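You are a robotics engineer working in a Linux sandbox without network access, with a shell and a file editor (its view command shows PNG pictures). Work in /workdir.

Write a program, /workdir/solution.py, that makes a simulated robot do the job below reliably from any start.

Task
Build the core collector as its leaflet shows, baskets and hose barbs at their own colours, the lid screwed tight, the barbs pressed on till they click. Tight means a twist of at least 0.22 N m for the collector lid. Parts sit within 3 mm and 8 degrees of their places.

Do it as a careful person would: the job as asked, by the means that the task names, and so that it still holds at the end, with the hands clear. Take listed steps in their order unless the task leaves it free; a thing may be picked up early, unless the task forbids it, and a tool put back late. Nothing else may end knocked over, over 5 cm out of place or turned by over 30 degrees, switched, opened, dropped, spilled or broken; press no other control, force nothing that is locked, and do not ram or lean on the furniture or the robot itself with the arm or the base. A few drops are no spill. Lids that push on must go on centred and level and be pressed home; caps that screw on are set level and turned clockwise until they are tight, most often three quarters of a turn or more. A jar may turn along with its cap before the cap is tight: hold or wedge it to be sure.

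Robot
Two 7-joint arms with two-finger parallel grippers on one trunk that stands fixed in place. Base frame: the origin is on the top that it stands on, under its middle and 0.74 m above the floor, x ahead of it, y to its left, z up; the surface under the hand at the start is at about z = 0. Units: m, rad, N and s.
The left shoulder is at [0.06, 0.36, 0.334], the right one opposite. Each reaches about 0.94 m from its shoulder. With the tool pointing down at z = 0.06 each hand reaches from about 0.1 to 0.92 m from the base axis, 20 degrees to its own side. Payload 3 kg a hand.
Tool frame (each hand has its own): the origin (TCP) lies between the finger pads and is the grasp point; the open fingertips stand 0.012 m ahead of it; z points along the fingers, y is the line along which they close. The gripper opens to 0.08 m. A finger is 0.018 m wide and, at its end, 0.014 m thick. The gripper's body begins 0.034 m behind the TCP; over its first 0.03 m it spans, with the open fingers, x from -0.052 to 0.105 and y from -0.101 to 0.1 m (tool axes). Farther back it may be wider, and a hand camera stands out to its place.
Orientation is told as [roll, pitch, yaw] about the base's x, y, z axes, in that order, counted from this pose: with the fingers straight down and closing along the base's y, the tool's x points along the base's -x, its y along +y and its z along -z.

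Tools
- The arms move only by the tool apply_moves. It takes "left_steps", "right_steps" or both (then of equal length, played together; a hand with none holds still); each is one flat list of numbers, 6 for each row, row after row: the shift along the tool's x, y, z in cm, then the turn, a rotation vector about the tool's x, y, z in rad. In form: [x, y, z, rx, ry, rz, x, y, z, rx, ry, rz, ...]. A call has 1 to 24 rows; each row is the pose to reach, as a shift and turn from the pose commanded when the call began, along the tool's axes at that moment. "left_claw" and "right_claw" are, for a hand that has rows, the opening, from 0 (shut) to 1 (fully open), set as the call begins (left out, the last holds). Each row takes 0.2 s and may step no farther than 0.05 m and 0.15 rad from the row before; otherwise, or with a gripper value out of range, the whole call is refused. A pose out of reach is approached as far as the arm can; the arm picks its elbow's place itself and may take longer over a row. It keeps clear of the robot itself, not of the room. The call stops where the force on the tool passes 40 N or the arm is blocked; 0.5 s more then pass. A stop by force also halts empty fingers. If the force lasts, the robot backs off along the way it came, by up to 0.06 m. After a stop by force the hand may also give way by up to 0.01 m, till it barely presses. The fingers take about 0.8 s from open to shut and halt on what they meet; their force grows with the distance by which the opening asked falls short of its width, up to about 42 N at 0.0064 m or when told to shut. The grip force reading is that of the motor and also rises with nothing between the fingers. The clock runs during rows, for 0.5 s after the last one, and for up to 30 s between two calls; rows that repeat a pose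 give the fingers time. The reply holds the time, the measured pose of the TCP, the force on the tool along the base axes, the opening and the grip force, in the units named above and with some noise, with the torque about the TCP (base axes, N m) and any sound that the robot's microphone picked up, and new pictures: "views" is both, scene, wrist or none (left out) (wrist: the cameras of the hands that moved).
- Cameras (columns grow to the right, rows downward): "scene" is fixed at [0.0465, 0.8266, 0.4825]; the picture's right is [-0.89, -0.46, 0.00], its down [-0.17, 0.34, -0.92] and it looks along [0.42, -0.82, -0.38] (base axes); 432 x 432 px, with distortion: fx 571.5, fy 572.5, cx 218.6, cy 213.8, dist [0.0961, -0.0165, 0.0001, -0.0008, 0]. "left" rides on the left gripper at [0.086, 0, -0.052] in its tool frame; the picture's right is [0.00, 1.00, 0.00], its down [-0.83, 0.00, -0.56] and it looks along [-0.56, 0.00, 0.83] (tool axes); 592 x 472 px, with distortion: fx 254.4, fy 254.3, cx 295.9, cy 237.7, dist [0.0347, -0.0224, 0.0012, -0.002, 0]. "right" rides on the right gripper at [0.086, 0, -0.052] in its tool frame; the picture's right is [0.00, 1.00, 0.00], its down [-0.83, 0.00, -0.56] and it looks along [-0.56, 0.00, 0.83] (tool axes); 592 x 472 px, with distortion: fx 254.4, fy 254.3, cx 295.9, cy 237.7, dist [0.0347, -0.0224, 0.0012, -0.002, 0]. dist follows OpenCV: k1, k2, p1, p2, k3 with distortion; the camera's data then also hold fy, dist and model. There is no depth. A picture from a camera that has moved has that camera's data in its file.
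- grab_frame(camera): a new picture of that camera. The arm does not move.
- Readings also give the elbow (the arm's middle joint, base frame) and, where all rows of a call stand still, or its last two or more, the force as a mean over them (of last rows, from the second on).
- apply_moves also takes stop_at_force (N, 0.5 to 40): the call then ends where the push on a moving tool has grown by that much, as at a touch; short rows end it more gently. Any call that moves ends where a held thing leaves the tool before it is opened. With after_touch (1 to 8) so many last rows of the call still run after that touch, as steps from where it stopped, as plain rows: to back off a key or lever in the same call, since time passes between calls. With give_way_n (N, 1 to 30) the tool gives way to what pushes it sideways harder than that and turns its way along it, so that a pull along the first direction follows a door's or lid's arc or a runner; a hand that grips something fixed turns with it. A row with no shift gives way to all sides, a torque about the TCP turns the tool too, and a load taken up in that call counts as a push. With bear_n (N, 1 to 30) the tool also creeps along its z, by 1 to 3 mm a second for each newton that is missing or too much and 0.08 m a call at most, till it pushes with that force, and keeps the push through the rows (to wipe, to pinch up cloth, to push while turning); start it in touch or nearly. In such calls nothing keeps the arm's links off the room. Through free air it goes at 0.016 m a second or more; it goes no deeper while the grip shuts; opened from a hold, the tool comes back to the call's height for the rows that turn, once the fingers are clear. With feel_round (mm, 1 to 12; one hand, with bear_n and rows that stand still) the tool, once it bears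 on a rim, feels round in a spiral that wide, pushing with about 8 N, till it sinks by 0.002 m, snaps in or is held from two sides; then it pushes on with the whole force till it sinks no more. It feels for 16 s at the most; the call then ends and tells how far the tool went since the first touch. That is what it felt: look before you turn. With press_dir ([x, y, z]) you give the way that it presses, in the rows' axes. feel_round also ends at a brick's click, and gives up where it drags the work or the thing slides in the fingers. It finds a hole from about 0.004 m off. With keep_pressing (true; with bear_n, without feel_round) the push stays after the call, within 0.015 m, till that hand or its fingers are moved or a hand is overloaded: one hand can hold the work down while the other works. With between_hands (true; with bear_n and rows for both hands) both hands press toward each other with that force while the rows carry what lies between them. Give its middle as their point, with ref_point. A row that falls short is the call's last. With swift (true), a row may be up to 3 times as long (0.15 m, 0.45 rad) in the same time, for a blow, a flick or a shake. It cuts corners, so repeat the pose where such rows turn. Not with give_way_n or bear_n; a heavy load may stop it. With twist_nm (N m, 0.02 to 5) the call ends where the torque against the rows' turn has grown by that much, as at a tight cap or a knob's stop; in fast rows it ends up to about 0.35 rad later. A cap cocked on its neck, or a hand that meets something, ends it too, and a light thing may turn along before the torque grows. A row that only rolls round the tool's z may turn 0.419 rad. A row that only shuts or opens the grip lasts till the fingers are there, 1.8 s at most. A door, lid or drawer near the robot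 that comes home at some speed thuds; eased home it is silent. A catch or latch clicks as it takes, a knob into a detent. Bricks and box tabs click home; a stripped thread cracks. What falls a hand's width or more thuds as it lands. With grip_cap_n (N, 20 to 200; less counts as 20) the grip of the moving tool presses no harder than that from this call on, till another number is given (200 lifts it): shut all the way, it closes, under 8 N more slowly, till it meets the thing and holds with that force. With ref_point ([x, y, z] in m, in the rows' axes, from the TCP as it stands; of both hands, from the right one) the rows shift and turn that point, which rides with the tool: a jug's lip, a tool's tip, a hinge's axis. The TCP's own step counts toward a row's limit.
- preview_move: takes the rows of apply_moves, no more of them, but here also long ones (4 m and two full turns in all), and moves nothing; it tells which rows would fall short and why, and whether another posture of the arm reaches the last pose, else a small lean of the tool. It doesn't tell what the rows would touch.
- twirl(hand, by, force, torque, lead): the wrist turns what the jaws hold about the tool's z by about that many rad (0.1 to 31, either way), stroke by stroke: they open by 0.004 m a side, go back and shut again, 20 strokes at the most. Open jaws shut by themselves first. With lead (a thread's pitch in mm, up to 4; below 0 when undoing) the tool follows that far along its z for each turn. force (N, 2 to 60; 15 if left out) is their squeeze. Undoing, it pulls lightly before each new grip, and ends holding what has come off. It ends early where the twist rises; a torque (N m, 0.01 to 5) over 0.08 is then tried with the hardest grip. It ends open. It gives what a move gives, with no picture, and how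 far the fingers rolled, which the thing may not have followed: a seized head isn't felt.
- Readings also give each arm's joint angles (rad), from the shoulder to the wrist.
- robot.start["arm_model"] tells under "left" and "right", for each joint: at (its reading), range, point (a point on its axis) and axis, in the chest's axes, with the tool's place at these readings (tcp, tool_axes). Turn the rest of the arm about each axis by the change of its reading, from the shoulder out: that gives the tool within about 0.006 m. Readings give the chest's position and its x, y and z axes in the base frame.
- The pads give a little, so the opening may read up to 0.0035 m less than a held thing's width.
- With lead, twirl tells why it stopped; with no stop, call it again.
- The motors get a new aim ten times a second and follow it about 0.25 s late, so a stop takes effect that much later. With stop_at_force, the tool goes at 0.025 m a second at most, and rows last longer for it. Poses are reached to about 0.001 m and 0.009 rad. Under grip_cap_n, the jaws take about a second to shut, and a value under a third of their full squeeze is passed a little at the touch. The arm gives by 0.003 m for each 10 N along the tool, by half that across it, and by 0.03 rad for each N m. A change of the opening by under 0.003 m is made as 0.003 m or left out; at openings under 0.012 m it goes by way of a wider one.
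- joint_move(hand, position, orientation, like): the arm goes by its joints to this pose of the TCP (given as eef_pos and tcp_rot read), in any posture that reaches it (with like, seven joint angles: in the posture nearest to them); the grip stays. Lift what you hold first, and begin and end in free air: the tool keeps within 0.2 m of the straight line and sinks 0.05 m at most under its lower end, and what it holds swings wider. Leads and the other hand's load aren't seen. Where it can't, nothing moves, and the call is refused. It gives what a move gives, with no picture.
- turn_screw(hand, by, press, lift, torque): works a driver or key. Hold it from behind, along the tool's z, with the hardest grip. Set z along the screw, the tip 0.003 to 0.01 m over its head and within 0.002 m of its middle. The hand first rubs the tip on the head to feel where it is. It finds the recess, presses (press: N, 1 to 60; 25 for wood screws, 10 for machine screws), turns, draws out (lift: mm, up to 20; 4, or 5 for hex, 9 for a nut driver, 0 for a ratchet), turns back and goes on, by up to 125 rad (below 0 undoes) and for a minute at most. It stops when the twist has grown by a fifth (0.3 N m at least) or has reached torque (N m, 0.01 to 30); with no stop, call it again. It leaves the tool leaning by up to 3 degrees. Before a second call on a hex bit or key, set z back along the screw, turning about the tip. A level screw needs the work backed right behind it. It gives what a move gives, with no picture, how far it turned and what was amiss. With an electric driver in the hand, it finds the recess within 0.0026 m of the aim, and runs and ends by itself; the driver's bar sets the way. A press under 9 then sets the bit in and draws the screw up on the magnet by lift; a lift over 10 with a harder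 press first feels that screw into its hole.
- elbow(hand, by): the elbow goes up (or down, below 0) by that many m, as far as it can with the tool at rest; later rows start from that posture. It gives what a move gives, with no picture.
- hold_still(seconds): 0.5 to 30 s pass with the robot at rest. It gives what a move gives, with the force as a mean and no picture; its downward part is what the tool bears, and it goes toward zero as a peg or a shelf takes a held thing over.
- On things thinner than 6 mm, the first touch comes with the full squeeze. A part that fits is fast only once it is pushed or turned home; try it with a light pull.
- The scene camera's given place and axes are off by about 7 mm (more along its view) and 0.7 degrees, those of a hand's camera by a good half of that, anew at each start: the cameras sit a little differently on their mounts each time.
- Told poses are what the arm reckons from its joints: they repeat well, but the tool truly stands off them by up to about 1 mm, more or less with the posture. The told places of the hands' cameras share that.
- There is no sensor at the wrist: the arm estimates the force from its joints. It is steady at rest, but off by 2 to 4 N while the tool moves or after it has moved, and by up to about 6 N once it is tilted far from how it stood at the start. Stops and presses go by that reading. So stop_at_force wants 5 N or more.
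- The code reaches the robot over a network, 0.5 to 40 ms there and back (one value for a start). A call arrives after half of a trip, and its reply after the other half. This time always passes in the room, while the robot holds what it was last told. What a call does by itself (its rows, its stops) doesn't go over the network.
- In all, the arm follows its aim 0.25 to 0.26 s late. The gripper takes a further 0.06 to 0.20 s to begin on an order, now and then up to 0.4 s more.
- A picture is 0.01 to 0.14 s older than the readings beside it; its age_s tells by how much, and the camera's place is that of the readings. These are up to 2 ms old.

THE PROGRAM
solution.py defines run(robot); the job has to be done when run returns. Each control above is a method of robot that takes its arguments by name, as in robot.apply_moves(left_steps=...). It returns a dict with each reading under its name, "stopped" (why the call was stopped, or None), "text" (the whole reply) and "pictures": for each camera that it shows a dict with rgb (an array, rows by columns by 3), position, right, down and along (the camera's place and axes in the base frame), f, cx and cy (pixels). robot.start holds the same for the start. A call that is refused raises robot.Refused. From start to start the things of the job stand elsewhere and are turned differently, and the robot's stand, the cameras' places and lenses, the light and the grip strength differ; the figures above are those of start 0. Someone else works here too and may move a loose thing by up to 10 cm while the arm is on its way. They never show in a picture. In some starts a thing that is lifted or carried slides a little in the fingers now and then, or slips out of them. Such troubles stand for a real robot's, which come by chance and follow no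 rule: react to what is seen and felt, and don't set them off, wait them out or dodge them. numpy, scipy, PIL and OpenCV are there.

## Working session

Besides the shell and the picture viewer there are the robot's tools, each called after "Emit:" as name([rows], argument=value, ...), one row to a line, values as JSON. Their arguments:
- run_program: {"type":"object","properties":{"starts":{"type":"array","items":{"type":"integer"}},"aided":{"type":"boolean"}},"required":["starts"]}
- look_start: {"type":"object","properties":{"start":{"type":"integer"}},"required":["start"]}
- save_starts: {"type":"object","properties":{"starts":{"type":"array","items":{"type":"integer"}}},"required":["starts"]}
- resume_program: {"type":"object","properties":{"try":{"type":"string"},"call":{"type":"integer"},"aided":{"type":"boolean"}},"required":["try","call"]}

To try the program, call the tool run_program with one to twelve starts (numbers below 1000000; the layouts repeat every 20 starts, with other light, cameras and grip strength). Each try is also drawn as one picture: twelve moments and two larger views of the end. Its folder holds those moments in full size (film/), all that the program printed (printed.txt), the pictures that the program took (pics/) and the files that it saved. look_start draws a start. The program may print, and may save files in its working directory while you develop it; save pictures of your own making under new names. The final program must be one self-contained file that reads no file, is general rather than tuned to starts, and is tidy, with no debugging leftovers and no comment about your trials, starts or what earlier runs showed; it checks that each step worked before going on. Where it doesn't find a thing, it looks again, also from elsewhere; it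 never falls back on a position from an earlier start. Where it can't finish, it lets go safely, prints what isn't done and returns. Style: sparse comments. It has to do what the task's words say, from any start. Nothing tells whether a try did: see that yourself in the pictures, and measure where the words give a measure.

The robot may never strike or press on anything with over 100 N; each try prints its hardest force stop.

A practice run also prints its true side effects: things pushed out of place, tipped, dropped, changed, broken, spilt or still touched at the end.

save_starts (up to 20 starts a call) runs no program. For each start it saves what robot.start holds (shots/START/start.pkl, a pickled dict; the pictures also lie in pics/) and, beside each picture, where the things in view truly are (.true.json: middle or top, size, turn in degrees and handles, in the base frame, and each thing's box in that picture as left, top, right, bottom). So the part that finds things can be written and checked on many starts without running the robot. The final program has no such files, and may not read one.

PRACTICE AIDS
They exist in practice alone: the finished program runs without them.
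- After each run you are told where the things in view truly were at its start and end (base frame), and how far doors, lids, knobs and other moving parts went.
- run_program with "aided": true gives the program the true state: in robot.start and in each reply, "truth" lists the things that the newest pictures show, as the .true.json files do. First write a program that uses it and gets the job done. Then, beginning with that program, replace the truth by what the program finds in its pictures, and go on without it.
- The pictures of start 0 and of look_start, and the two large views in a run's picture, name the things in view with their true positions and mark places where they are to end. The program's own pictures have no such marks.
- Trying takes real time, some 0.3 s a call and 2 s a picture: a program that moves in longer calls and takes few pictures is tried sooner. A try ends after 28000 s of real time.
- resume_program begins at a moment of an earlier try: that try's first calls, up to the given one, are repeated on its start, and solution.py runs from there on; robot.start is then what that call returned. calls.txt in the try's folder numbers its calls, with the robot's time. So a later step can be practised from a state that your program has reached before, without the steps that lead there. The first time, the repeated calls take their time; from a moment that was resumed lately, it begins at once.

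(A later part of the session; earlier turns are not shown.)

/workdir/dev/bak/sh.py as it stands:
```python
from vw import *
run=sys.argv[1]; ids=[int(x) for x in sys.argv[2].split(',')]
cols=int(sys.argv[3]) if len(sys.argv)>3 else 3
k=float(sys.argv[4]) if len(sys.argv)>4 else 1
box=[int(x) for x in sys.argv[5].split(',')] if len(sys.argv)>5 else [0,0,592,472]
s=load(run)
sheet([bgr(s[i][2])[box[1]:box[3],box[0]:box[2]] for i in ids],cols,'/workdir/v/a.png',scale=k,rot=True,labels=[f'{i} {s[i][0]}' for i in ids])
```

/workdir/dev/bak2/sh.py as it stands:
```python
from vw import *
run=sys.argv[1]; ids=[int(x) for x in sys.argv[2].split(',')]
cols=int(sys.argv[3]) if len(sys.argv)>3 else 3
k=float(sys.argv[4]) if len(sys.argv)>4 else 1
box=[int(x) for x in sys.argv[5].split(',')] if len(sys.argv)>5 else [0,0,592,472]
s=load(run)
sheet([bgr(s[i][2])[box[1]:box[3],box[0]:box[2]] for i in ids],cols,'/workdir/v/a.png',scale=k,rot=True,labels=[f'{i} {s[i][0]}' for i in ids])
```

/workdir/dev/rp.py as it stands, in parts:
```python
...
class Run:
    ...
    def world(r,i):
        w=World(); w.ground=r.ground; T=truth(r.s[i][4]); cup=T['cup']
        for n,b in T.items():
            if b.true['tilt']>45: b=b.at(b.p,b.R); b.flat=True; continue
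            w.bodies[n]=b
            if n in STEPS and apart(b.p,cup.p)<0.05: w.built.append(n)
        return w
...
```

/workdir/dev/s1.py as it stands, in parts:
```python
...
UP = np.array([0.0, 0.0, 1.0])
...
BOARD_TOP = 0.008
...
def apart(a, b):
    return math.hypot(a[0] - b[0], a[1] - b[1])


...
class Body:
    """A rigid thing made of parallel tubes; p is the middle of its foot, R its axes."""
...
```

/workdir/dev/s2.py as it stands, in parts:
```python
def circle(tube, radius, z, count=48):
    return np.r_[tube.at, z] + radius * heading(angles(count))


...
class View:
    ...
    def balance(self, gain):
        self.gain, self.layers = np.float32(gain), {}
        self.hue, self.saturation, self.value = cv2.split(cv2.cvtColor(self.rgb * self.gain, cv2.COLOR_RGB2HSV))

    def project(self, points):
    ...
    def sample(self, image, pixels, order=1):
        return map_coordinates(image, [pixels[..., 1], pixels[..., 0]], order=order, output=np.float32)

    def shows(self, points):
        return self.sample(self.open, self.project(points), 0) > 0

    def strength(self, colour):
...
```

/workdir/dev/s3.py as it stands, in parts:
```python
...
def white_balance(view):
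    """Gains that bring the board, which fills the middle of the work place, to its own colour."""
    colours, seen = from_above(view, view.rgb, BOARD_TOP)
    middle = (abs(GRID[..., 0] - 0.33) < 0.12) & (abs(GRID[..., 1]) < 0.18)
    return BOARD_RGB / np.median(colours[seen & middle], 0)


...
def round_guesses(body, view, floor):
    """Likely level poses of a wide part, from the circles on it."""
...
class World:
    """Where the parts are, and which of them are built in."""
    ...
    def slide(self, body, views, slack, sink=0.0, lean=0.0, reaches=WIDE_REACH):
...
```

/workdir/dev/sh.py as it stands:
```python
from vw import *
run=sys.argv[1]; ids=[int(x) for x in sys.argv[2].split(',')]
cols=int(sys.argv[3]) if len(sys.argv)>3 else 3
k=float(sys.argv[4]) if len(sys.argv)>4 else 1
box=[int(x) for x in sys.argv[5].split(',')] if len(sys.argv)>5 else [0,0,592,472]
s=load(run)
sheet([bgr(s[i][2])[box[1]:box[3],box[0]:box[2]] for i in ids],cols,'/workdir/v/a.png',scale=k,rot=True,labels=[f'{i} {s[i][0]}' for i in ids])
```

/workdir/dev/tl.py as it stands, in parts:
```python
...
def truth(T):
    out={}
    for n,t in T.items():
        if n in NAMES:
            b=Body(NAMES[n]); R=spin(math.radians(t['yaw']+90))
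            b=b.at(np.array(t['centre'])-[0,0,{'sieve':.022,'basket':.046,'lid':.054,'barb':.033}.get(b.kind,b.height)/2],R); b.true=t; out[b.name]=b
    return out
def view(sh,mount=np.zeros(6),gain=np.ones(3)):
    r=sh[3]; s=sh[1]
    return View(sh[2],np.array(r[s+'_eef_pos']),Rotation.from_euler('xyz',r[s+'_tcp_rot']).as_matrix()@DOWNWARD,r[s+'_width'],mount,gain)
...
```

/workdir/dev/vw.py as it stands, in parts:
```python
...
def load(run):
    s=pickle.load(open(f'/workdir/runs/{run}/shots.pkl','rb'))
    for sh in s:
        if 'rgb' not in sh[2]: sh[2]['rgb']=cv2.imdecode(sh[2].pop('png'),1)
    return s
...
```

Emit:
run_program(starts=[100,109,110], aided=true)

```text
start 100: the program ran to its end; ended at 289 s after 255 calls; force stops 0; side effects: none; picture: runs/027_start100/film.png
truly, at the start (base frame, m): sieve disc middle [0.255, 0.175, 0.019], turned 149.0 degrees; basket carousel middle [0.42, 0.304, 0.018], turned -71.0 degrees; red core basket middle [0.39, -0.02, 0.031], turned -90.0 degrees; orange core basket middle [0.43, 0.125, 0.031], turned -114.0 degrees; yellow core basket middle [0.347, -0.115, 0.031], turned -74.0 degrees; green core basket middle [0.39, 0.06, 0.031], turned -90.0 degrees; blue core basket middle [0.39, -0.06, 0.031], turned -90.0 degrees; purple core basket middle [0.39, 0.02, 0.031], turned -90.0 degrees; collector lid middle [0.434, -0.242, 0.035], turned -94.0 degrees; vacuum hose barb middle [0.455, 0.057, 0.017], turned 159.0 degrees; probe hose barb middle [0.466, -0.05, 0.017], turned -19.0 degrees; yellow sorting bin middle [0.6, 0.395, 0.028], turned -90.0 degrees; grey sorting bin middle [0.6, -0.395, 0.028], turned -90.0 degrees; core collector leaflet middle [0.62, 0.0, 0.133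], turned -90.0 degrees; blue sorting bin middle [0.6, 0.55, 0.028], turned -90.0 degrees; teal sorting bin middle [0.6, -0.55, 0.028], turned -90.0 degrees
truly, at the end (base frame, m): sieve disc middle [0.27, 0.0, 0.031], turned 150.0 degrees; basket carousel middle [0.27, 0.0, 0.054], turned -82.0 degrees; red core basket middle [0.39, -0.02, 0.031], turned -90.0 degrees; orange core basket middle [0.43, 0.125, 0.031], turned -114.0 degrees; yellow core basket middle [0.298, 0.023, 0.047], turned -74.0 degrees; green core basket middle [0.39, 0.06, 0.031], turned -90.0 degrees; blue core basket middle [0.39, -0.06, 0.031], turned -90.0 degrees; purple core basket middle [0.39, 0.02, 0.031], turned -90.0 degrees; seal ring middle [0.265, -0.205, 0.012], turned -90.0 degrees; collector lid middle [0.434, -0.242, 0.035], turned -94.0 degrees; vacuum hose barb middle [0.454, 0.055, 0.016], turned -113.0 degrees; probe hose barb middle [0.465, -0.052, 0.016], turned -108.0 degrees; collector cup middle [0.27, 0.0, 0.038], turned -90.0 degrees; core collector board middle [0.345, 0.0, 0.009], turned -90.0 degrees; core collector leaflet middle [0.62, 0.0, 0.133], turned -90.0 degrees; blue sorting bin middle [0.6, 0.55, 0.028], turned -90.0 degrees
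The collector is built.

start 109: the program ran to its end; ended at 308 s after 279 calls; force stops 0; side effects: none; picture: runs/027_start109/film.png
truly, at the start (base frame, m): sieve disc middle [0.259, 0.244, 0.019], turned -74.0 degrees; basket carousel middle [0.408, 0.308, 0.02], turned -9.0 degrees; red core basket middle [0.39, 0.03, 0.031], turned -90.0 degrees; orange core basket middle [0.366, 0.123, 0.031], turned -122.0 degrees; yellow core basket middle [0.428, -0.038, 0.031], turned 114.0 degrees; green core basket middle [0.416, 0.11, 0.031], turned 91.0 degrees; blue core basket middle [0.39, -0.01, 0.031], turned -90.0 degrees; purple core basket middle [0.39, 0.07, 0.031], turned -90.0 degrees; seal ring middle [0.25, -0.112, 0.012], turned 176.0 degrees; collector lid middle [0.438, -0.145, 0.035], turned -179.0 degrees; vacuum hose barb middle [0.45, 0.08, 0.025], turned -90.0 degrees; probe hose barb middle [0.45, 0.041, 0.017], turned 69.0 degrees; core collector leaflet middle [0.62, 0.05, 0.133], turned -90.0 degrees; grey sorting bin middle [0.6, -0.345, 0.028], turned -90.0 degrees; yellow sorting bin middle [0.6, 0.445, 0.028], turned -90.0 degrees; core collector board middle [0.345, 0.05, 0.009], turned -90.0 degrees
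truly, at the end (base frame, m): sieve disc middle [0.27, 0.05, 0.031], turned -77.0 degrees; basket carousel middle [0.27, 0.05, 0.054], turned -103.0 degrees; red core basket middle [0.39, 0.03, 0.031], turned -90.0 degrees; orange core basket middle [0.366, 0.123, 0.031], turned -122.0 degrees; yellow core basket middle [0.305, 0.061, 0.047], turned 114.0 degrees; green core basket middle [0.416, 0.11, 0.031], turned 91.0 degrees; blue core basket middle [0.39, -0.01, 0.031], turned -90.0 degrees; purple core basket middle [0.39, 0.07, 0.031], turned -90.0 degrees; seal ring middle [0.25, -0.112, 0.012], turned 176.0 degrees; collector lid middle [0.438, -0.145, 0.035], turned -179.0 degrees; vacuum hose barb middle [0.45, 0.08, 0.025], turned -90.0 degrees; probe hose barb middle [0.448, 0.042, 0.016], turned 156.0 degrees; collector cup middle [0.27, 0.05, 0.038], turned -90.0 degrees; core collector board middle [0.345, 0.05, 0.009], turned -90.0 degrees; core collector leaflet middle [0.62, 0.05, 0.133], turned -90.0 degrees; blue sorting bin middle [0.6, 0.6, 0.028], turned -90.0 degrees
The collector is built.

start 110: the program ran to its end; ended at 291 s after 246 calls; force stops 0; side effects: none; picture: runs/027_start110/film.png
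truly, at the start (base frame, m): basket carousel middle [0.415, 0.165, 0.02], turned -55.0 degrees; red core basket middle [0.39, -0.07, 0.031], turned -90.0 degrees; orange core basket middle [0.39, 0.05, 0.031], turned -90.0 degrees; yellow core basket middle [0.39, -0.15, 0.031], turned -90.0 degrees; green core basket middle [0.39, 0.01, 0.031], turned -90.0 degrees; blue core basket middle [0.362, -0.112, 0.031], turned 68.0 degrees; purple core basket middle [0.39, -0.03, 0.031], turned -90.0 degrees; seal ring middle [0.229, -0.244, 0.012], turned 0.0 degrees; collector lid middle [0.397, -0.266, 0.035], turned -99.0 degrees; vacuum hose barb middle [0.423, -0.046, 0.017], turned -175.0 degrees; probe hose barb middle [0.45, -0.08, 0.025], turned -90.0 degrees; core collector leaflet middle [0.62, -0.05, 0.133], turned -90.0 degrees; yellow sorting bin middle [0.6, 0.345, 0.028], turned -90.0 degrees; grey sorting bin middle [0.6, -0.445, 0.028], turned -90.0 degrees; core collector board middle [0.345, -0.05, 0.009], turned -90.0 degrees; blue sorting bin middle [0.6, 0.5, 0.028], turned -90.0 degrees
truly, at the end (base frame, m): sieve disc middle [0.27, -0.051, 0.031], turned -125.0 degrees; basket carousel middle [0.27, -0.05, 0.054], turned -82.0 degrees; red core basket middle [0.39, -0.07, 0.031], turned -90.0 degrees; orange core basket middle [0.39, 0.05, 0.031], turned -90.0 degrees; yellow core basket middle [0.299, -0.027, 0.047], turned -75.0 degrees; green core basket middle [0.39, 0.01, 0.031], turned -90.0 degrees; blue core basket middle [0.362, -0.112, 0.031], turned 68.0 degrees; purple core basket middle [0.39, -0.03, 0.031], turned -90.0 degrees; seal ring middle [0.229, -0.244, 0.012], turned 0.0 degrees; collector lid middle [0.397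, -0.266, 0.035], turned -99.0 degrees; vacuum hose barb middle [0.423, -0.044, 0.016], turned 95.0 degrees; probe hose barb middle [0.45, -0.08, 0.025], turned -90.0 degrees; collector cup middle [0.27, -0.05, 0.038], turned -90.0 degrees; core collector board middle [0.345, -0.05, 0.009], turned -90.0 degrees; core collector leaflet middle [0.62, -0.05, 0.133], turned -90.0 degrees
first look: a pose is out of reach.
first look: a pose is out of reach.
The collector is built.
```

```bash
cd /workdir/dev; for s in 100 109 110; do echo == $s; grep -E "# sunk carousel|# calib|TROUBLE" ../runs/027_start$s/log.txt | cut -c1-130; done; sed -n 1,60p ../runs/027_start110/log.txt | grep -v picture | cut -c1-260
```

```text
== 100
   # calib left cup(269.9,-0.1,8.0 t0 |e -0.1,-0.1,0.0 T0 Y0) [-1.5,0.0,3.0,5.7,-8.1,4.0] 1.0
   # calib right cup(270.3,-0.4,8.0 t0 |e 0.3,-0.4,0.0 T0 Y0) [-0.5,0.2,-6.5,8.5,6.2,-1.0] 0.999
   # sunk carousel(271.4,0.2,66.8 t0 y26 |e 0.3,0.1,0.3 T0 Y25) [2.1,0.5,0.6]
   # sunk carousel(271.3,0.1,66.5 t0 y26 |e 0.3,-0.0,0.0 T0 Y26) [0.4,-2.4,4.1]
   # sunk carousel(271.3,0.9,66.4 t0 y26 |e 0.3,-0.1,-0.1 T0 Y26) [2.2,-0.1,2.1]
   # sunk carousel(270.2,1.2,66.7 t0 y26 |e 0.1,0.2,0.2 T0 Y26) [-0.1,-0.9,2.7]
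   # sunk carousel(270.1,0.4,67.3 t0 y26 |e 0.1,-0.6,-0.2 T0 Y26) [2.4,0.4,2.3]
   # sunk carousel(270.2,-0.5,67.3 t0 y26 |e 0.2,-0.5,-0.2 T0 Y26) [3.8,1.1,1.4]
   # sunk carousel(270.8,-0.2,66.9 t0 y26 |e 0.8,-0.3,0.4 T1 Y26) [2.8,0.3,2.1]
   # sunk carousel(272.7,0.9,67.2 t0 y26 |e 0.6,-0.1,-0.3 T1 Y25) [1.1,-0.7,1.2]
   # sunk carousel(270.4,1.9,66.8 t0 y26 |e 0.4,-0.1,0.3 T1 Y26) [0.5,-0.2,0.5]
   # sunk carousel(270.0,1.6,67.2 t0 y26 |e 1.0,0.6,-0.3 T1 Y26) [4.1,0.7,2.3]
   # sunk carousel(268.4,-1.4,68.0 t0 y26 |e 0.3,-0.4,-0.5 T1 Y26) [1.3,0.5,-0.1]
   # sunk carousel(270.8,-1.2,67.0 t0 y26 |e 0.8,-0.2,-0.5 T1 Y26) [2.2,1.3,1.0]
   # sunk carousel(271.9,-1.1,66.8 t0 y26 |e 0.9,-0.1,0.3 T1 Y26) [0.1,1.1,1.4]
   # sunk carousel(270.9,0.3,66.8 t0 y31 |e 0.8,-0.7,0.3 T0 Y31) [2.5,0.6,1.8]
   # sunk carousel(271.4,0.1,66.2 t0 y20 |e 0.5,0.1,-0.3 T1 Y20) [1.7,0.0,0.2]
   # sunk carousel(271.0,0.7,66.7 t0 y37 |e 0.9,-0.4,0.2 T0 Y37) [3.0,1.6,0.2]
   # sunk carousel(271.1,0.3,66.0 t0 y14 |e 1.1,0.3,-0.5 T1 Y14) [1.5,1.1,0.3]
   # sunk carousel(270.2,0.1,67.4 t0 y43 |e 0.1,0.1,-0.1 T1 Y43) [2.8,2.0,0.7]
   # sunk carousel(270.9,-0.5,41.8 t0 y8 |e 0.9,-0.5,-0.7 T1 Y8) [4.7,1.1,3.5]
== 109
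   # calib left cup(269.8,50.2,8.0 t0 |e -0.2,0.2,0.0 T0 Y0) [-0.5,2.1,-4.2,1.5,4.2,-1.4] 0.999
   # calib right cup(269.6,50.1,8.0 t0 |e -0.4,0.1,0.0 T0 Y0) [1.0,-0.2,-1.1,-2.7,2.3,-4.0] 0.997
   # sunk carousel(269.6,49.7,67.3 t0 y-41 |e -0.4,-0.2,-0.2 T1 Y-41) [1.4,0.7,-0.4]
   # sunk carousel(270.9,50.5,67.0 t0 y-41 |e -0.1,0.6,0.5 T1 Y-41) [1.4,-0.6,-1.1]
   # sunk carousel(271.2,50.9,66.9 t0 y-41 |e 0.2,-0.1,0.4 T0 Y-41) [0.8,1.3,0.3]
   # sunk carousel(268.6,52.0,68.3 t1 y-42 |e -0.4,0.1,0.8 T1 Y-42) [0.8,1.1,1.6]
   # sunk carousel(269.2,49.9,67.7 t0 y-41 |e -0.8,-0.1,0.2 T0 Y-41) [1.6,0.5,1.0]
   # sunk carousel(269.6,49.4,67.1 t0 y-41 |e -0.4,0.4,0.6 T0 Y-41) [1.5,0.4,-0.4]
   # sunk carousel(270.2,49.0,66.8 t0 y-41 |e -0.8,0.0,0.3 T1 Y-41) [1.0,1.2,-0.2]
   # sunk carousel(271.5,51.5,67.2 t0 y-41 |e -0.5,0.4,-0.3 T0 Y-41) [-1.0,0.6,1.8]
   # sunk carousel(269.2,52.7,68.2 t0 y-41 |e -0.8,-0.3,0.7 T1 Y-41) [0.2,0.4,-0.3]
   # sunk carousel(267.7,51.3,68.4 t0 y-41 |e -0.3,0.3,-0.1 T1 Y-41) [0.4,0.8,0.9]
   # sunk carousel(268.4,49.5,67.5 t0 y-41 |e -0.6,0.5,0.0 T1 Y-41) [1.2,0.4,0.7]
   # sunk carousel(269.8,49.0,66.8 t0 y-42 |e -0.2,0.0,0.3 T1 Y-42) [1.0,1.4,0.2]
   # sunk carousel(271.4,49.6,67.1 t0 y-41 |e -0.6,0.6,0.6 T1 Y-41) [-0.3,2.5,1.3]
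   # sunk carousel(270.5,50.1,66.8 t0 y-35 |e -0.6,0.1,0.3 T1 Y-35) [0.9,-0.5,-1.4]
   # sunk carousel(269.7,49.9,67.1 t0 y-47 |e -0.2,0.0,-0.4 T1 Y-47) [0.9,0.3,-0.2]
   # sunk carousel(270.0,49.5,66.4 t0 y-30 |e 0.0,0.5,-0.1 T1 Y-30) [1.8,1.1,0.5]
   # sunk carousel(271.1,50.2,66.8 t0 y-53 |e 0.1,0.2,0.3 T1 Y-53) [0.7,0.6,-0.8]
   # sunk carousel(270.6,50.8,66.4 t0 y-24 |e -0.4,0.8,-0.1 T1 Y-24) [0.3,0.4,-1.0]
   # sunk carousel(269.6,50.1,67.5 t0 y-58 |e -0.4,0.1,0.0 T1 Y-58) [1.1,0.2,-1.3]
   # sunk carousel(269.9,50.2,66.3 t0 y-18 |e -1.1,0.2,-0.2 T1 Y-18) [1.1,1.7,0.0]
   # sunk carousel(270.0,49.3,66.9 t0 y-64 |e -0.1,0.3,0.4 T1 Y-64) [-0.7,0.8,1.7]
   # sunk carousel(269.9,50.2,43.6 t0 y-13 |e -0.1,0.2,0.1 T1 Y-12) [5.0,1.6,4.2]
== 110
   # TROUBLE first look a pose is out of reach
   # TROUBLE first look a pose is out of reach
   # calib left cup(269.8,-50.2,8.0 t0 |e -0.2,-0.2,0.0 T0 Y0) [-0.2,4.7,1.9,-0.1,0.6,1.3] 0.993
   # calib right cup(269.8,-50.1,8.0 t0 |e -0.2,-0.1,0.0 T0 Y0) [4.5,-0.9,-2.5,-5.3,7.5,8.9] 0.999
   # sunk carousel(269.9,-49.4,66.5 t0 y14 |e -0.1,-0.3,0.0 T0 Y14) [0.9,0.1,0.7]
   # sunk carousel(270.8,-49.8,66.8 t0 y14 |e -0.2,0.1,0.3 T0 Y15) [0.2,0.8,-1.1]
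   # sunk carousel(270.3,-49.8,66.3 t0 y14 |e 0.3,0.3,-0.2 T1 Y14) [1.4,0.2,-0.9]
   # sunk carousel(269.5,-48.9,66.7 t0 y14 |e -0.5,0.2,0.2 T0 Y14) [1.2,-0.1,0.5]
   # sunk carousel(269.2,-49.3,67.1 t0 y14 |e 0.1,-0.4,0.6 T0 Y14) [3.1,0.2,-0.7]
   # sunk carousel(270.0,-50.7,66.6 t0 y14 |e -0.1,0.3,0.1 T1 Y14) [2.1,1.9,0.3]
   # sunk carousel(270.5,-50.3,66.2 t0 y14 |e 0.4,-0.3,-0.3 T0 Y14) [0.4,0.2,0.3]
   # sunk carousel(271.4,-48.6,67.6 t0 y14 |e -0.6,-0.6,0.1 T0 Y14) [1.0,-0.3,-1.0]
   # sunk carousel(269.8,-48.2,67.0 t0 y14 |e -0.2,-0.3,0.5 T0 Y14) [0.2,-1.5,-0.1]
   # sunk carousel(267.9,-48.2,67.5 t0 y14 |e -0.1,-0.3,0.0 T0 Y14) [1.4,1.0,0.2]
   # sunk carousel(269.0,-49.8,67.2 t0 y14 |e -0.0,0.2,-0.3 T1 Y14) [3.0,-1.1,-1.6]
   # sunk carousel(269.7,-51.4,66.7 t0 y14 |e -0.2,-0.5,0.2 T0 Y14) [1.6,1.6,1.1]
   # sunk carousel(271.4,-50.6,67.2 t0 y14 |e -0.6,-0.5,0.7 T1 Y14) [-2.2,0.5,1.3]
   # sunk carousel(270.6,-49.9,66.2 t0 y20 |e -0.4,0.0,-0.3 T0 Y20) [1.6,-0.4,-0.8]
   # sunk carousel(269.9,-49.7,42.2 t0 y9 |e -0.1,0.3,-0.3 T0 Y9) [1.8,0.9,3.8]
1 t1.3 apply_moves left rows4 {} p[0.4, 0.2002, 0.3107] r[-0.002, 0.358, 0.0] F[-0.3, 0.2, 0.2] M[0.0, -0.01, -0.11] w0.0799 g0.2 q[0.3, -0.3, 0.1, 2.4, 0.2, 1.4, 0.3]
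      > left joints allow a turn about the tool's z of: [4.014, -1.745]
2 t2.7 apply_moves right rows4 {} p[0.4, -0.1999, 0.3104] r[-0.003, 0.358, -0.002] F[0.8, 0.0, -0.9] M[0.25, -0.04, -0.05] w0.0799 g0.1 q[0.2, -0.3, 0.2, 2.4, 0.2, 1.4, 0.3]
      > right joints allow a turn about the tool's z of: [1.92, -4.014]
3 t3.4 apply_moves left rows1 {'views': 'wrist'} p[0.4003, 0.2001, 0.3099] r[0.0, 0.361, 0.002] F[-0.6, 0.2, 0.3] M[-0.02, 0.04, -0.22] w0.0799 g0.0 q[0.3, -0.3, 0.1, 2.4, 0.2, 1.4, 0.3]
      > left joints allow a turn about the tool's z of: [4.014, -1.745]
4 t4.1 apply_moves right rows1 {'views': 'wrist'} p[0.4003, -0.2001, 0.3102] r[-0.004, 0.363, 0.0] F[0.7, 0.2, -1.4] M[0.22, 0.0, -0.06] w0.0799 g0.1 q[0.2, -0.3, 0.2, 2.4, 0.2, 1.4, 0.3]
      > right joints allow a turn about the tool's z of: [1.92, -4.014]
   # follow cup(398.5,-268.7,8.0 t0 |e 128.5,-218.7,0.0 T0 Y0) 0.66 0.67
5 t5.8 apply_moves right rows5 {} p[0.4392, -0.42, 0.3191] r[0.01, 0.002, -0.202] F[0.2, 0.0, -1.2] M[-0.07, 0.17, -0.04] w0.0799 g0.1 q[-0.1, -0.5, -0.1, 2.6, -0.0, 1.0, 0.1]
      > right joints allow a turn about the tool's z of: [2.967, -4.538]
6 t7.9 apply_moves right rows7 {} p[0.3301, -0.7003, 0.3216] r[-0.002, -0.005, -0.902] F[1.3, 0.7, -0.7] M[-0.04, 0.25, -0.07] w0.0799 g0.0 q[-0.5, -0.4, -0.4, 2.5, -0.2, 1.0, 0.1]
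      > right joints allow a turn about the tool's z of: [2.094, -4.363]
7 t11.6 apply_moves left rows15 {} p[0.3974, -0.2499, 0.1557] r[0.005, 0.494, -1.031] F[0.7, 0.9, -0.8] M[-0.24, -0.03, 0.07] w0.0799 g0.0 q[1.0, 1.3, 0.3, 0.5, -0.3, 1.9, 0.1]
      > left hand out of reach, approached as far as the arm can: row 15 (row 15: the arm is stretched; short by 0.02 m and 0.035 rad) | left joints allow a turn about the tool's z of: [3.84, -1.92]
   # TROUBLE first look a pose is out of reach
8 t12.5 apply_moves left rows2 {'grip_cap_n': 200, 'left_claw': 1.0} p[0.3976, -0.2498, 0.1562] r[0.005, 0.494, -1.031] F[0.6, 0.8, -0.7] M[-0.23, -0.05, 0.06] w0.0799 g0.1 q[1.0, 1.3, 0.3, 0.5, -0.2, 1.9, 0.1]
      > left joints allow a turn about the tool's z of: [3.84, -1.92]
9 t13.4 apply_moves left rows2 {} p[0.3965, -0.2482, 0.1885] r[0.005, 0.49, -1.03] F[-0.3, -0.5, 1.0] M[-0.14, 0.11, -0.2] w0.0799 g0.1 q[1.0, 1.2, 0.2, 0.5, -0.2, 2.0, 0.1]
      > left hand out of reach, approached as far as the arm can: row 2 (row 2: the arm is stretched; short by 0.011 m and 0.0 rad) | left joints allow a turn about the tool's z of: [3.665, -2.094]
   # TROUBLE first look a pose is out of reach
10 t14.3 apply_moves left rows2 {'grip_cap_n': 200, 'left_claw': 1.0} p[0.3963, -0.2484, 0.1888] r[0.005, 0.49, -1.031] F[-0.2, -0.4, 0.9] M[-0.11, 0.03, -0.19] w0.0799 g0.2 q[1.0, 1.2, 0.2, 0.5, -0.2, 2.0, 0.1]
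      > left joints allow a turn about the tool's z of: [3.665, -2.094]
11 t15.0 apply_moves left rows1 {} p[0.3962, -0.2471, 0.1995] r[0.005, 0.49, -1.031] F[0.3, 0.1, 0.7] M[-0.14, 0.02, -0.06] w0.0799 g0.0 q[1.0, 1.2, 0.2, 0.5, -0.1, 2.0, 0.1]
      > left joints allow a turn about the tool's z of: [0.0, -0.698]
12 t18.1 apply_moves left rows10 {} p[0.4217, 0.1792, 0.3092] r[-0.005, 0.361, -0.805] F[-0.1, 0.0, -0.5] M[0.02, 0.04, -0.1] w0.0799 g0.1 q[0.6, -0.2, -0.0, 2.3, -0.1, 1.4, -0.3]
      > left joints allow a turn about the tool's z of: [3.491, -2.269]
13 t20.8 apply_moves right rows7 {} p[0.4395, -0.4205, 0.3193] r[-0.002, -0.005, -0.197] F[-0.2, 2.2, -1.2] M[-0.2, 0.0, 0.01] w0.0799 g0.1 q[-0.1, -0.5, -0.1, 2.6, -0.0, 1.0, 0.1]
      > right joints allow a turn about the tool's z of: [2.967, -4.538]
14 t23.5 apply_moves right rows11 {} p[0.4195, -0.1795, 0.3103] r[0.002, 0.363, 0.804] F[1.0, -1.1, -1.0] M[0.12, 0.09, -0.01] w0.0799 g0.0 q[0.3, -0.2, 0.2, 2.3, -0.1, 1.4, -0.3]
      > right joints allow a turn about the tool's z of: [2.443, -3.316]
15 t24.2 apply_moves left rows1 {'views': 'wrist'} p[0.4218, 0.1789, 0.3091] r[-0.005, 0.363, -0.804] F[0.0, 0.0, -0.5] M[-0.05, 0.08, -0.04] w0.0799 g0.0 q[0.6, -0.2, -0.0, 2.3, -0.1, 1.4, -0.3]
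      > left joints allow a turn about the tool's z of: [3.491, -2.269]
16 t25.7 apply_moves right rows1 {'views': 'wrist'} p[0.42, -0.179, 0.3103] r[0.004, 0.361, 0.801] F[0.3, -1.3, -0.7] M[0.13, -0.01, -0.01] w0.0799 g0.1 q[0.3, -0.2, 0.2, 2.3, -0.1, 1.4, -0.3]
      > right joints allow a turn about the tool's z of: [2.443, -3.316]
   # follow cup(266.9,-56.2,8.0 t0 |e -3.1,-6.2,0.0 T0 Y0) 0.91 0.64
17 t28.6 apply_moves right rows11 {} p[0.4396, -0.4208, 0.3206] r[0.003, 0.002, -0.204] F[-1.1, 0.8, -0.4] M[-0.08, 0.02, -0.06] w0.0799 g0.1 q[-0.1, -0.5, -0.1, 2.6, -0.0, 1.0, 0.1]
      > right joints allow a turn about the tool's z of: [2.967, -4.538]
18 t30.6 apply_moves right rows7 {} p[0.3315, -0.6996, 0.3209] r[0.0, -0.003, -0.899] F[1.4, 1.8, -1.4] M[-0.13, 0.25, -0.02] w0.0799 g0.1 q[-0.5, -0.4, -0.4, 2.5, -0.2, 1.0, 0.1]
      > right joints allow a turn about the tool's z of: [2.094, -4.363]
19 t33.3 apply_moves left rows10 {} p[0.2671, -0.0559, 0.15] r[0.003, 0.501, -1.106] F[-0.6, 1.3, -0.1] M[-0.15, 0.15, 0.0] w0.0799 g0.1 q[0.9, 0.3, 0.2, 2.1, -0.1, 1.2, 0.1]
      > left joints allow a turn about the tool's z of: [4.363, -2.094]
20 t34.0 apply_moves left rows1 {'views': 'wrist'} p[0.2673, -0.0557, 0.1502] r[0.003, 0.499, -1.106] F[-0.6, 1.3, -0.1] M[-0.15, 0.15, 0.01] w0.0799 g0.1 q[0.9, 0.3, 0.2, 2.1, -0.1, 1.2, 0.1]
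      > left joints allow a turn about the tool's z of: [4.363, -2.094]
21 t37.3 apply_moves left rows14 {} p[0.2872, -0.055, 0.1408] r[0.002, 0.002, 0.087] F[0.0, 0.8, 1.5] M[-0.05, -0.04, 0.01] w0.0799 g0.2 q[1.0, 0.1, 0.1, 2.5, -0.0, 0.5, 1.2]
      > left joints allow a turn about the tool's z of: [4.887, -0.873]
22 t38.0 apply_moves left rows1 {'views': 'wrist'} p[0.2871, -0.0548, 0.1406] r[0.002, 0.003, 0.086] F[0.1, 0.9, 1.5] M[-0.05, -0.05, 0.01] w0.0799 g0.1 q[1.0, 0.1, 0.1, 2.5, -0.0, 0.5, 1.2]
      > left joints allow a turn about the tool's z of: [4.887, -0.873]
23 t41.0 apply_moves left rows12 {} p[0.2698, -0.0761, 0.1399] r[0.005, -0.005, -1.41] F[-0.6, 0.9, -0.2] M[-0.04, 0.03, -0.01] w0.0799 g0.1 q[0.8, 0.2, 0.3, 2.5, -0.1, 0.5, -0.2]
      > left joints allow a turn about the tool's z of: [3.491, -2.269]
24 t41.7 apply_moves left rows1 {'views': 'wrist'} p[0.2699, -0.0761, 0.1399] r[0.004, -0.005, -1.407] F[-0.6, 0.7, -0.2] M[-0.01, 0.08, 0.05] w0.0799 g0.0 q[0.8, 0.2, 0.3, 2.5, -0.1, 0.5, -0.2]
      > left joints allow a turn about the tool's z of: [3.491, -2.269]
25 t44.6 apply_moves left rows12 {} p[0.2475, -0.0612, 0.14] r[0.0, -0.005, -2.913] F[1.7, 1.7, 0.3] M[-0.04, 0.22, -0.06] w0.0799 g0.0 q[0.7, 0.1, 0.5, 2.5, -0.1, 0.5, -1.7]
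```

```bash
cd /workdir/dev; python3 sh.py 027_start110 0,1 2 1; cat tl.py | head -50
```

```text
import sys,os,glob,time
sys.path.insert(0,'/workdir/dev')
from vw import *
np.set_printoptions(precision=2,suppress=True,linewidth=200)
exec(''.join(open(f'/workdir/dev/{f}').read() for f in ('s1.py','s2.py','s3.py','s4.py') if os.path.exists(f'/workdir/dev/{f}')))
def note(*a): pass
NAMES={'collector cup':'cup','sieve disc':'sieve','basket carousel':'carousel','seal ring':'ring','collector lid':'lid','vacuum hose barb':'blue barb','probe hose barb':'green barb',**{c+' core basket':c+' basket' for c in HOLES}}
def truth(T):
    out={}
    for n,t in T.items():
        if n in NAMES:
            b=Body(NAMES[n]); R=spin(math.radians(t['yaw']+90))
            b=b.at(np.array(t['centre'])-[0,0,{'sieve':.022,'basket':.046,'lid':.054,'barb':.033}.get(b.kind,b.height)/2],R); b.true=t; out[b.name]=b
    return out
def view(sh,mount=np.zeros(6),gain=np.ones(3)):
    r=sh[3]; s=sh[1]
    return View(sh[2],np.array(r[s+'_eef_pos']),Rotation.from_euler('xyz',r[s+'_tcp_rot']).as_matrix()@DOWNWARD,r[s+'_width'],mount,gain)
def draw(v,bodies,others=(),k=3,box=None,reach=2,pad=14):
    ms=[m for b in bodies for m in match_edges(v,b,[o for o in others if o.name!=b.name],reach)]
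    own=[(b,m) for b in bodies for m in match_edges(v,b,[o for o in others if o.name!=b.name],reach)]
    im=cv2.cvtColor(np.clip(v.rgb,0,255).astype(np.uint8),cv2.COLOR_RGB2BGR)
    c,_=cv2.findContours(v.open,cv2.RETR_LIST,cv2.CHAIN_APPROX_NONE); cv2.drawContours(im,c,-1,(255,255,0),1)
    if box is None:
        u=np.vstack([v.project(b.world(b.skin())) for b in bodies]); box=np.clip(np.r_[u.min(0)-pad,u.max(0)+pad],0,[580,460,592,472]).astype(int)
    x0,y0,x1,y1=box
    if k>20: k=k/max(x1-x0,y1-y0)
    im=cv2.resize(im[y0:y1,x0:x1],None,fx=k,fy=k,interpolation=cv2.INTER_CUBIC)
    for b,m in own:
        u=v.project(b.world(m.points)); ok=m.found&(abs(np.sum((u-m.pixels)*m.normals,1))<1)
        for q,o in zip((u-[x0,y0]+.5)*k-.5,ok): cv2.circle(im,(int(round(q[0])),int(round(q[1]))),1,(255,255,255) if o else (255,0,255),-1)
    return cv2.rotate(im,cv2.ROTATE_180)
MS=(.005,.005,.005,.008,.008,.008)
def calib(shs,cup):
    V=[view(s) for s in shs]; best=None
    for g in sorted(itertools.product((0,-.007,.007),repeat=3),key=np.linalg.norm):
        for v in V: v.seat(np.r_[g,0,0,0])
        f=fit(cup,V,(.006,.006,0,0,0,0),reaches=(14,10,7,5,3,2,2),mount_spread=MS)
        if best is None or f.support>best[1].support: best=(V[0].mount,f)
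        if f.support>.85: break
    return best[0],best[1],V
def setup3():
    s=load('005_start3'); m,f,V=calib(s[2:6],truth(s[-1][4])['cup'])
    return m,gain_of([x for x in s[:2] if x[1]=='right'][0])
def gain_of(sh):
    v=view(sh); g=np.array([[x,y,0.008] for x in np.linspace(.22,.45,30) for y in np.linspace(-.18,.18,50)])
    g=g[v.shows(g)]; u=v.project(g).astype(int)
    return BOARD_RGB/np.median(v.rgb[u[:,1],u[:,0]],0)
```

View /workdir/v/a.png

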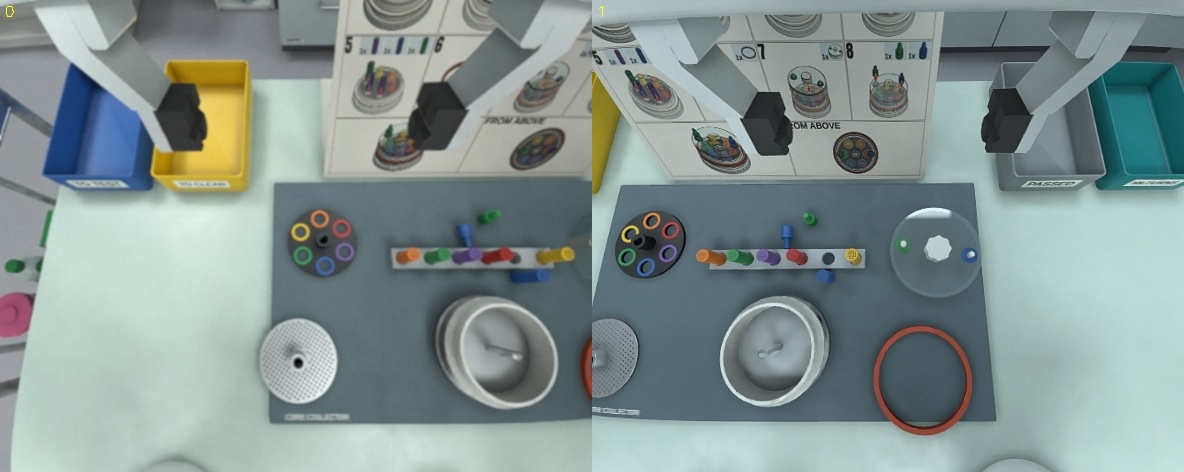

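```bash
cd /workdir/dev; cat > t30.py <<'E'
from tl import *
import sys
for run in sys.argv[1:]:
    s=load(run)
    cup=None
    for x in s:
        if 'collector cup' in x[4]: cup=np.array(x[4]['collector cup']['centre']); break
    for i in (0,1):
        v=view(s[i]); v.balance(white_balance(v)); w=World(); old=Body('cup',BOARD_TOP*UP)
        out=[]
        for g in round_guesses(old,v,BOARD_TOP):
            f=w.slide(g,[v],0.005)
            out.append(f"[{apart(g.p,cup)*1e3:.0f}->{apart(f.body.p,cup)*1e3:.0f} sup{f.support:.2f} seen{f.seen:.2f}]")
        print(run,s[i][1],*out)
E
python3 t30.py 027_start110 027_start100 027_start109 $(cd ../runs; ls -d 019_* 025_*)
```

```text
027_start110 left [6->7 sup0.95 seen0.62] [34->27 sup0.37 seen0.65] [366->368 sup0.14 seen0.60]
027_start110 right [6->4 sup0.64 seen0.64] [255->254 sup0.66 seen0.67] [33->30 sup0.31 seen0.63]
027_start100 left [2->2 sup0.96 seen0.64] [38->31 sup0.37 seen0.64] [34->39 sup0.27 seen0.64]
027_start100 right [6->5 sup0.64 seen0.65] [208->207 sup0.30 seen0.67] [38->32 sup0.34 seen0.64]
027_start109 left [2->1 sup0.81 seen0.64] [124->127 sup0.38 seen0.63] [36->35 sup0.34 seen0.63]
027_start109 right [0->2 sup0.93 seen0.61] [178->174 sup0.33 seen0.62] [41->34 sup0.39 seen0.65]
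019_start1 left [4->6 sup0.84 seen0.64] [44->45 sup0.33 seen0.64] [32->23 sup0.25 seen0.65]
019_start1 right [4->5 sup0.62 seen0.64] [204->203 sup0.32 seen0.67] [259->258 sup0.64 seen0.67]
019_start12 left [6->9 sup0.59 seen0.65] [29->24 sup0.29 seen0.64] [360->359 sup0.22 seen0.64]
019_start12 right [13->11 sup0.63 seen0.64] [206->205 sup0.29 seen0.67] [281->280 sup0.44 seen0.65]
019_start13 left [4->2 sup0.75 seen0.61] [40->39 sup0.44 seen0.62] [494->495 sup0.24 seen0.57]
019_start13 right [2->2 sup0.76 seen0.60] [204->209 sup0.58 seen0.63] [29->28 sup0.33 seen0.63]
019_start14 left [2->2 sup0.96 seen0.64] [36->28 sup0.35 seen0.65] [366->364 sup0.21 seen0.64]
019_start14 right [10->14 sup0.53 seen0.65] [202->201 sup0.35 seen0.67] [256->255 sup0.64 seen0.67]
019_start15 left [4->4 sup0.94 seen0.65] [39->38 sup0.40 seen0.65] [37->24 sup0.23 seen0.64]
019_start15 right [4->4 sup0.65 seen0.65] [206->205 sup0.29 seen0.67] [282->281 sup0.56 seen0.67]
019_start16 left [4->3 sup0.87 seen0.65] [34->26 sup0.39 seen0.65] [132->135 sup0.31 seen0.42]
019_start16 right [6->6 sup0.63 seen0.65] [180->180 sup0.29 seen0.67] [35->25 sup0.33 seen0.64]
019_start17 left [11->12 sup0.68 seen0.61] [154->157 sup0.39 seen0.61] [43->41 sup0.29 seen0.67]
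019_start17 right [4->7 sup0.92 seen0.58] [216->215 sup0.23 seen0.62] [32->34 sup0.41 seen0.62]
019_start19 left [3->3 sup0.93 seen0.64] [34->32 sup0.33 seen0.64] [364->362 sup0.13 seen0.64]
019_start19 right [2->4 sup0.97 seen0.65] [208->207 sup0.46 seen0.67] [262->259 sup0.58 seen0.67]
019_start2 left [4->4 sup0.96 seen0.64] [36->32 sup0.29 seen0.65] [31->34 sup0.25 seen0.64]
019_start2 right [3->4 sup0.97 seen0.65] [208->208 sup0.48 seen0.67] [33->28 sup0.38 seen0.64]
019_start4 left [6->7 sup0.81 seen0.65] [30->23 sup0.40 seen0.65] [361->357 sup0.18 seen0.64]
019_start4 right [4->4 sup0.93 seen0.65] [204->203 sup0.46 seen0.67] [260->258 sup0.64 seen0.67]
019_start5 left [6->6 sup0.80 seen0.64] [34->32 sup0.35 seen0.63] [158->165 sup0.33 seen0.47]
019_start5 right [3->4 sup0.94 seen0.61] [210->210 sup0.31 seen0.67] [36->30 sup0.34 seen0.65]
019_start9 left [4->5 sup0.96 seen0.64] [127->127 sup0.35 seen0.63] [36->35 sup0.35 seen0.63]
019_start9 right [4->6 sup0.95 seen0.62] [172->170 sup0.25 seen0.61] [33->28 sup0.36 seen0.65]
025_start10 left [4->6 sup0.95 seen0.62] [35->33 sup0.34 seen0.65] [364->361 sup0.16 seen0.62]
025_start10 right [10->9 sup0.72 seen0.64] [40->36 sup0.33 seen0.64] [187->186 sup0.29 seen0.67]
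025_start11 left [11->12 sup0.66 seen0.63] [45->45 sup0.34 seen0.62] [156->159 sup0.30 seen0.54]
025_start11 right [6->5 sup0.99 seen0.61] [208->208 sup0.51 seen0.67] [34->27 sup0.38 seen0.65]
025_start18 left [6->6 sup0.93 seen0.62] [172->172 sup0.35 seen0.63] [26->17 sup0.22 seen0.63]
025_start18 right [0->3 sup0.62 seen0.57] [214->215 sup0.51 seen0.62] [34->30 sup0.35 seen0.63]
025_start19 left [3->3 sup0.93 seen0.64] [34->32 sup0.34 seen0.64] [364->362 sup0.13 seen0.64]
025_start19 right [2->4 sup0.97 seen0.65] [208->207 sup0.46 seen0.67] [262->259 sup0.58 seen0.67]
025_start3 left [2->2 sup0.82 seen0.65] [33->27 sup0.35 seen0.64] [119->127 sup0.32 seen0.45]
025_start3 right [4->4 sup0.95 seen0.65] [170->172 sup0.48 seen0.67] [261->261 sup0.65 seen0.67]
025_start5 left [6->6 sup0.80 seen0.64] [34->32 sup0.36 seen0.63] [158->165 sup0.34 seen0.47]
025_start5 right [3->4 sup0.94 seen0.61] [210->210 sup0.32 seen0.67] [36->31 sup0.35 seen0.65]
025_start6 left [2->2 sup0.98 seen0.64] [36->35 sup0.30 seen0.62] [33->16 sup0.31 seen0.64]
025_start6 right [2->4 sup0.93 seen0.61] [39->30 sup0.37 seen0.65] [282->293 sup0.33 seen0.67]
```

```bash
cd /workdir/dev; cat > t31.py <<'E'
from tl import *
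import sys
from multiprocessing import Pool
def one(run):
    s=load(run); res=[]
    for x in s:
        if 'collector cup' in x[4]: cup=np.array(x[4]['collector cup']['centre']); break
    G={}
    for i in (0,1):
        v=view(s[i]); G[s[i][1]]=white_balance(v); v.balance(G[s[i][1]]); w=World(); old=Body('cup',BOARD_TOP*UP)
        for g in round_guesses(old,v,BOARD_TOP):
            f=w.slide(g,[v],0.005,0.005,0.015)
            rim=f.body.world(circle(old.tubes[2],0.056,0.0456))
            wh=np.percentile(v.sample(v.strength('white'),v.project(rim)),[50,75])
            res.append((apart(f.body.p,cup)<0.02,apart(f.body.p,cup),f.support,*wh))
    later=[]
    for x in s[2:]:
        if re.match('off|over|done',x[0]) and 'barb' not in x[0] and 'done lid' not in x[0]:
            v=view(x,gain=G[x[1]]); b=truth(x[4])['cup']
            rim=b.world(circle(b.tubes[2],0.056,0.0456)); ok=v.shows(rim)
            later.append((x[0].split()[0]+' '+x[0].split()[-1],*np.percentile(v.sample(v.strength('white'),v.project(rim)),[50,75])))
    return res,later
import re
R=Pool(4).map(one,sys.argv[1:])
A=np.array([r for x in R for r in x[0]],float)
T=A[A[:,0]>0]; F=A[(A[:,0]==0)&(A[:,1]>0.06)]; N=A[(A[:,0]==0)&(A[:,1]<=0.06)]
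print('true support',np.sort(T[:,2])[:8],'white50',np.sort(T[:,3])[:4],'white75',np.sort(T[:,4])[:4])
print('near',np.sort(N[:,2])[-4:])
print('false'); print(F[np.argsort(-F[:,2])][:16,1:])
L={}
for x in R:
    for k,a,b in x[1]: L.setdefault(k,[]).append((a,b))
for k,v in L.items(): print(k,np.min(v,0))
E
nproc; python3 t31.py 027_start110 027_start100 027_start109 $(cd ../runs; ls -d 019_* 025_*)
```

```text
2
true support [0.25 0.31 0.33 0.36 0.44 0.72 0.78 0.83] white50 [ 91.08  92.02 104.5  114.86] white75 [129.59 139.79 146.86 153.54]
near [0.43 0.44 0.44 0.45]
false
[[  0.25   0.73  90.67  99.61]
 [  0.26   0.71  88.48 108.81]
 [  0.26   0.69  89.56 106.77]
 [  0.25   0.68  93.93 104.39]
 [  0.26   0.62  90.01  98.98]
 [  0.28   0.61  96.29 170.46]
 [  0.21   0.6   54.41  58.27]
 [  0.26   0.58  89.64  99.82]
 [  0.26   0.58  89.65  99.85]
 [  0.28   0.55  98.04 169.16]
 [  0.21   0.53  60.2   64.98]
 [  0.21   0.53  60.16  65.  ]
 [  0.21   0.5   58.89  64.49]
 [  0.18   0.5   41.46  52.83]
 [  0.2    0.49  57.22  60.77]
 [  0.3    0.49  53.34  56.95]]
off sieve [71.41 84.11]
over sieve [ 97.68 117.45]
done sieve [ 88.33 145.83]
off carousel [66.88 86.81]
over carousel [38.46 63.92]
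done carousel [ 80.46 140.27]
off basket [52.11 68.9 ]
over basket [42.4  57.58]
done basket [52.82 63.61]
off ring [ 55.04 108.01]
over ring [33.07 51.31]
done ring [49.24 68.06]
off lid [56.65 93.99]
over lid [ 83.98 102.16]
```

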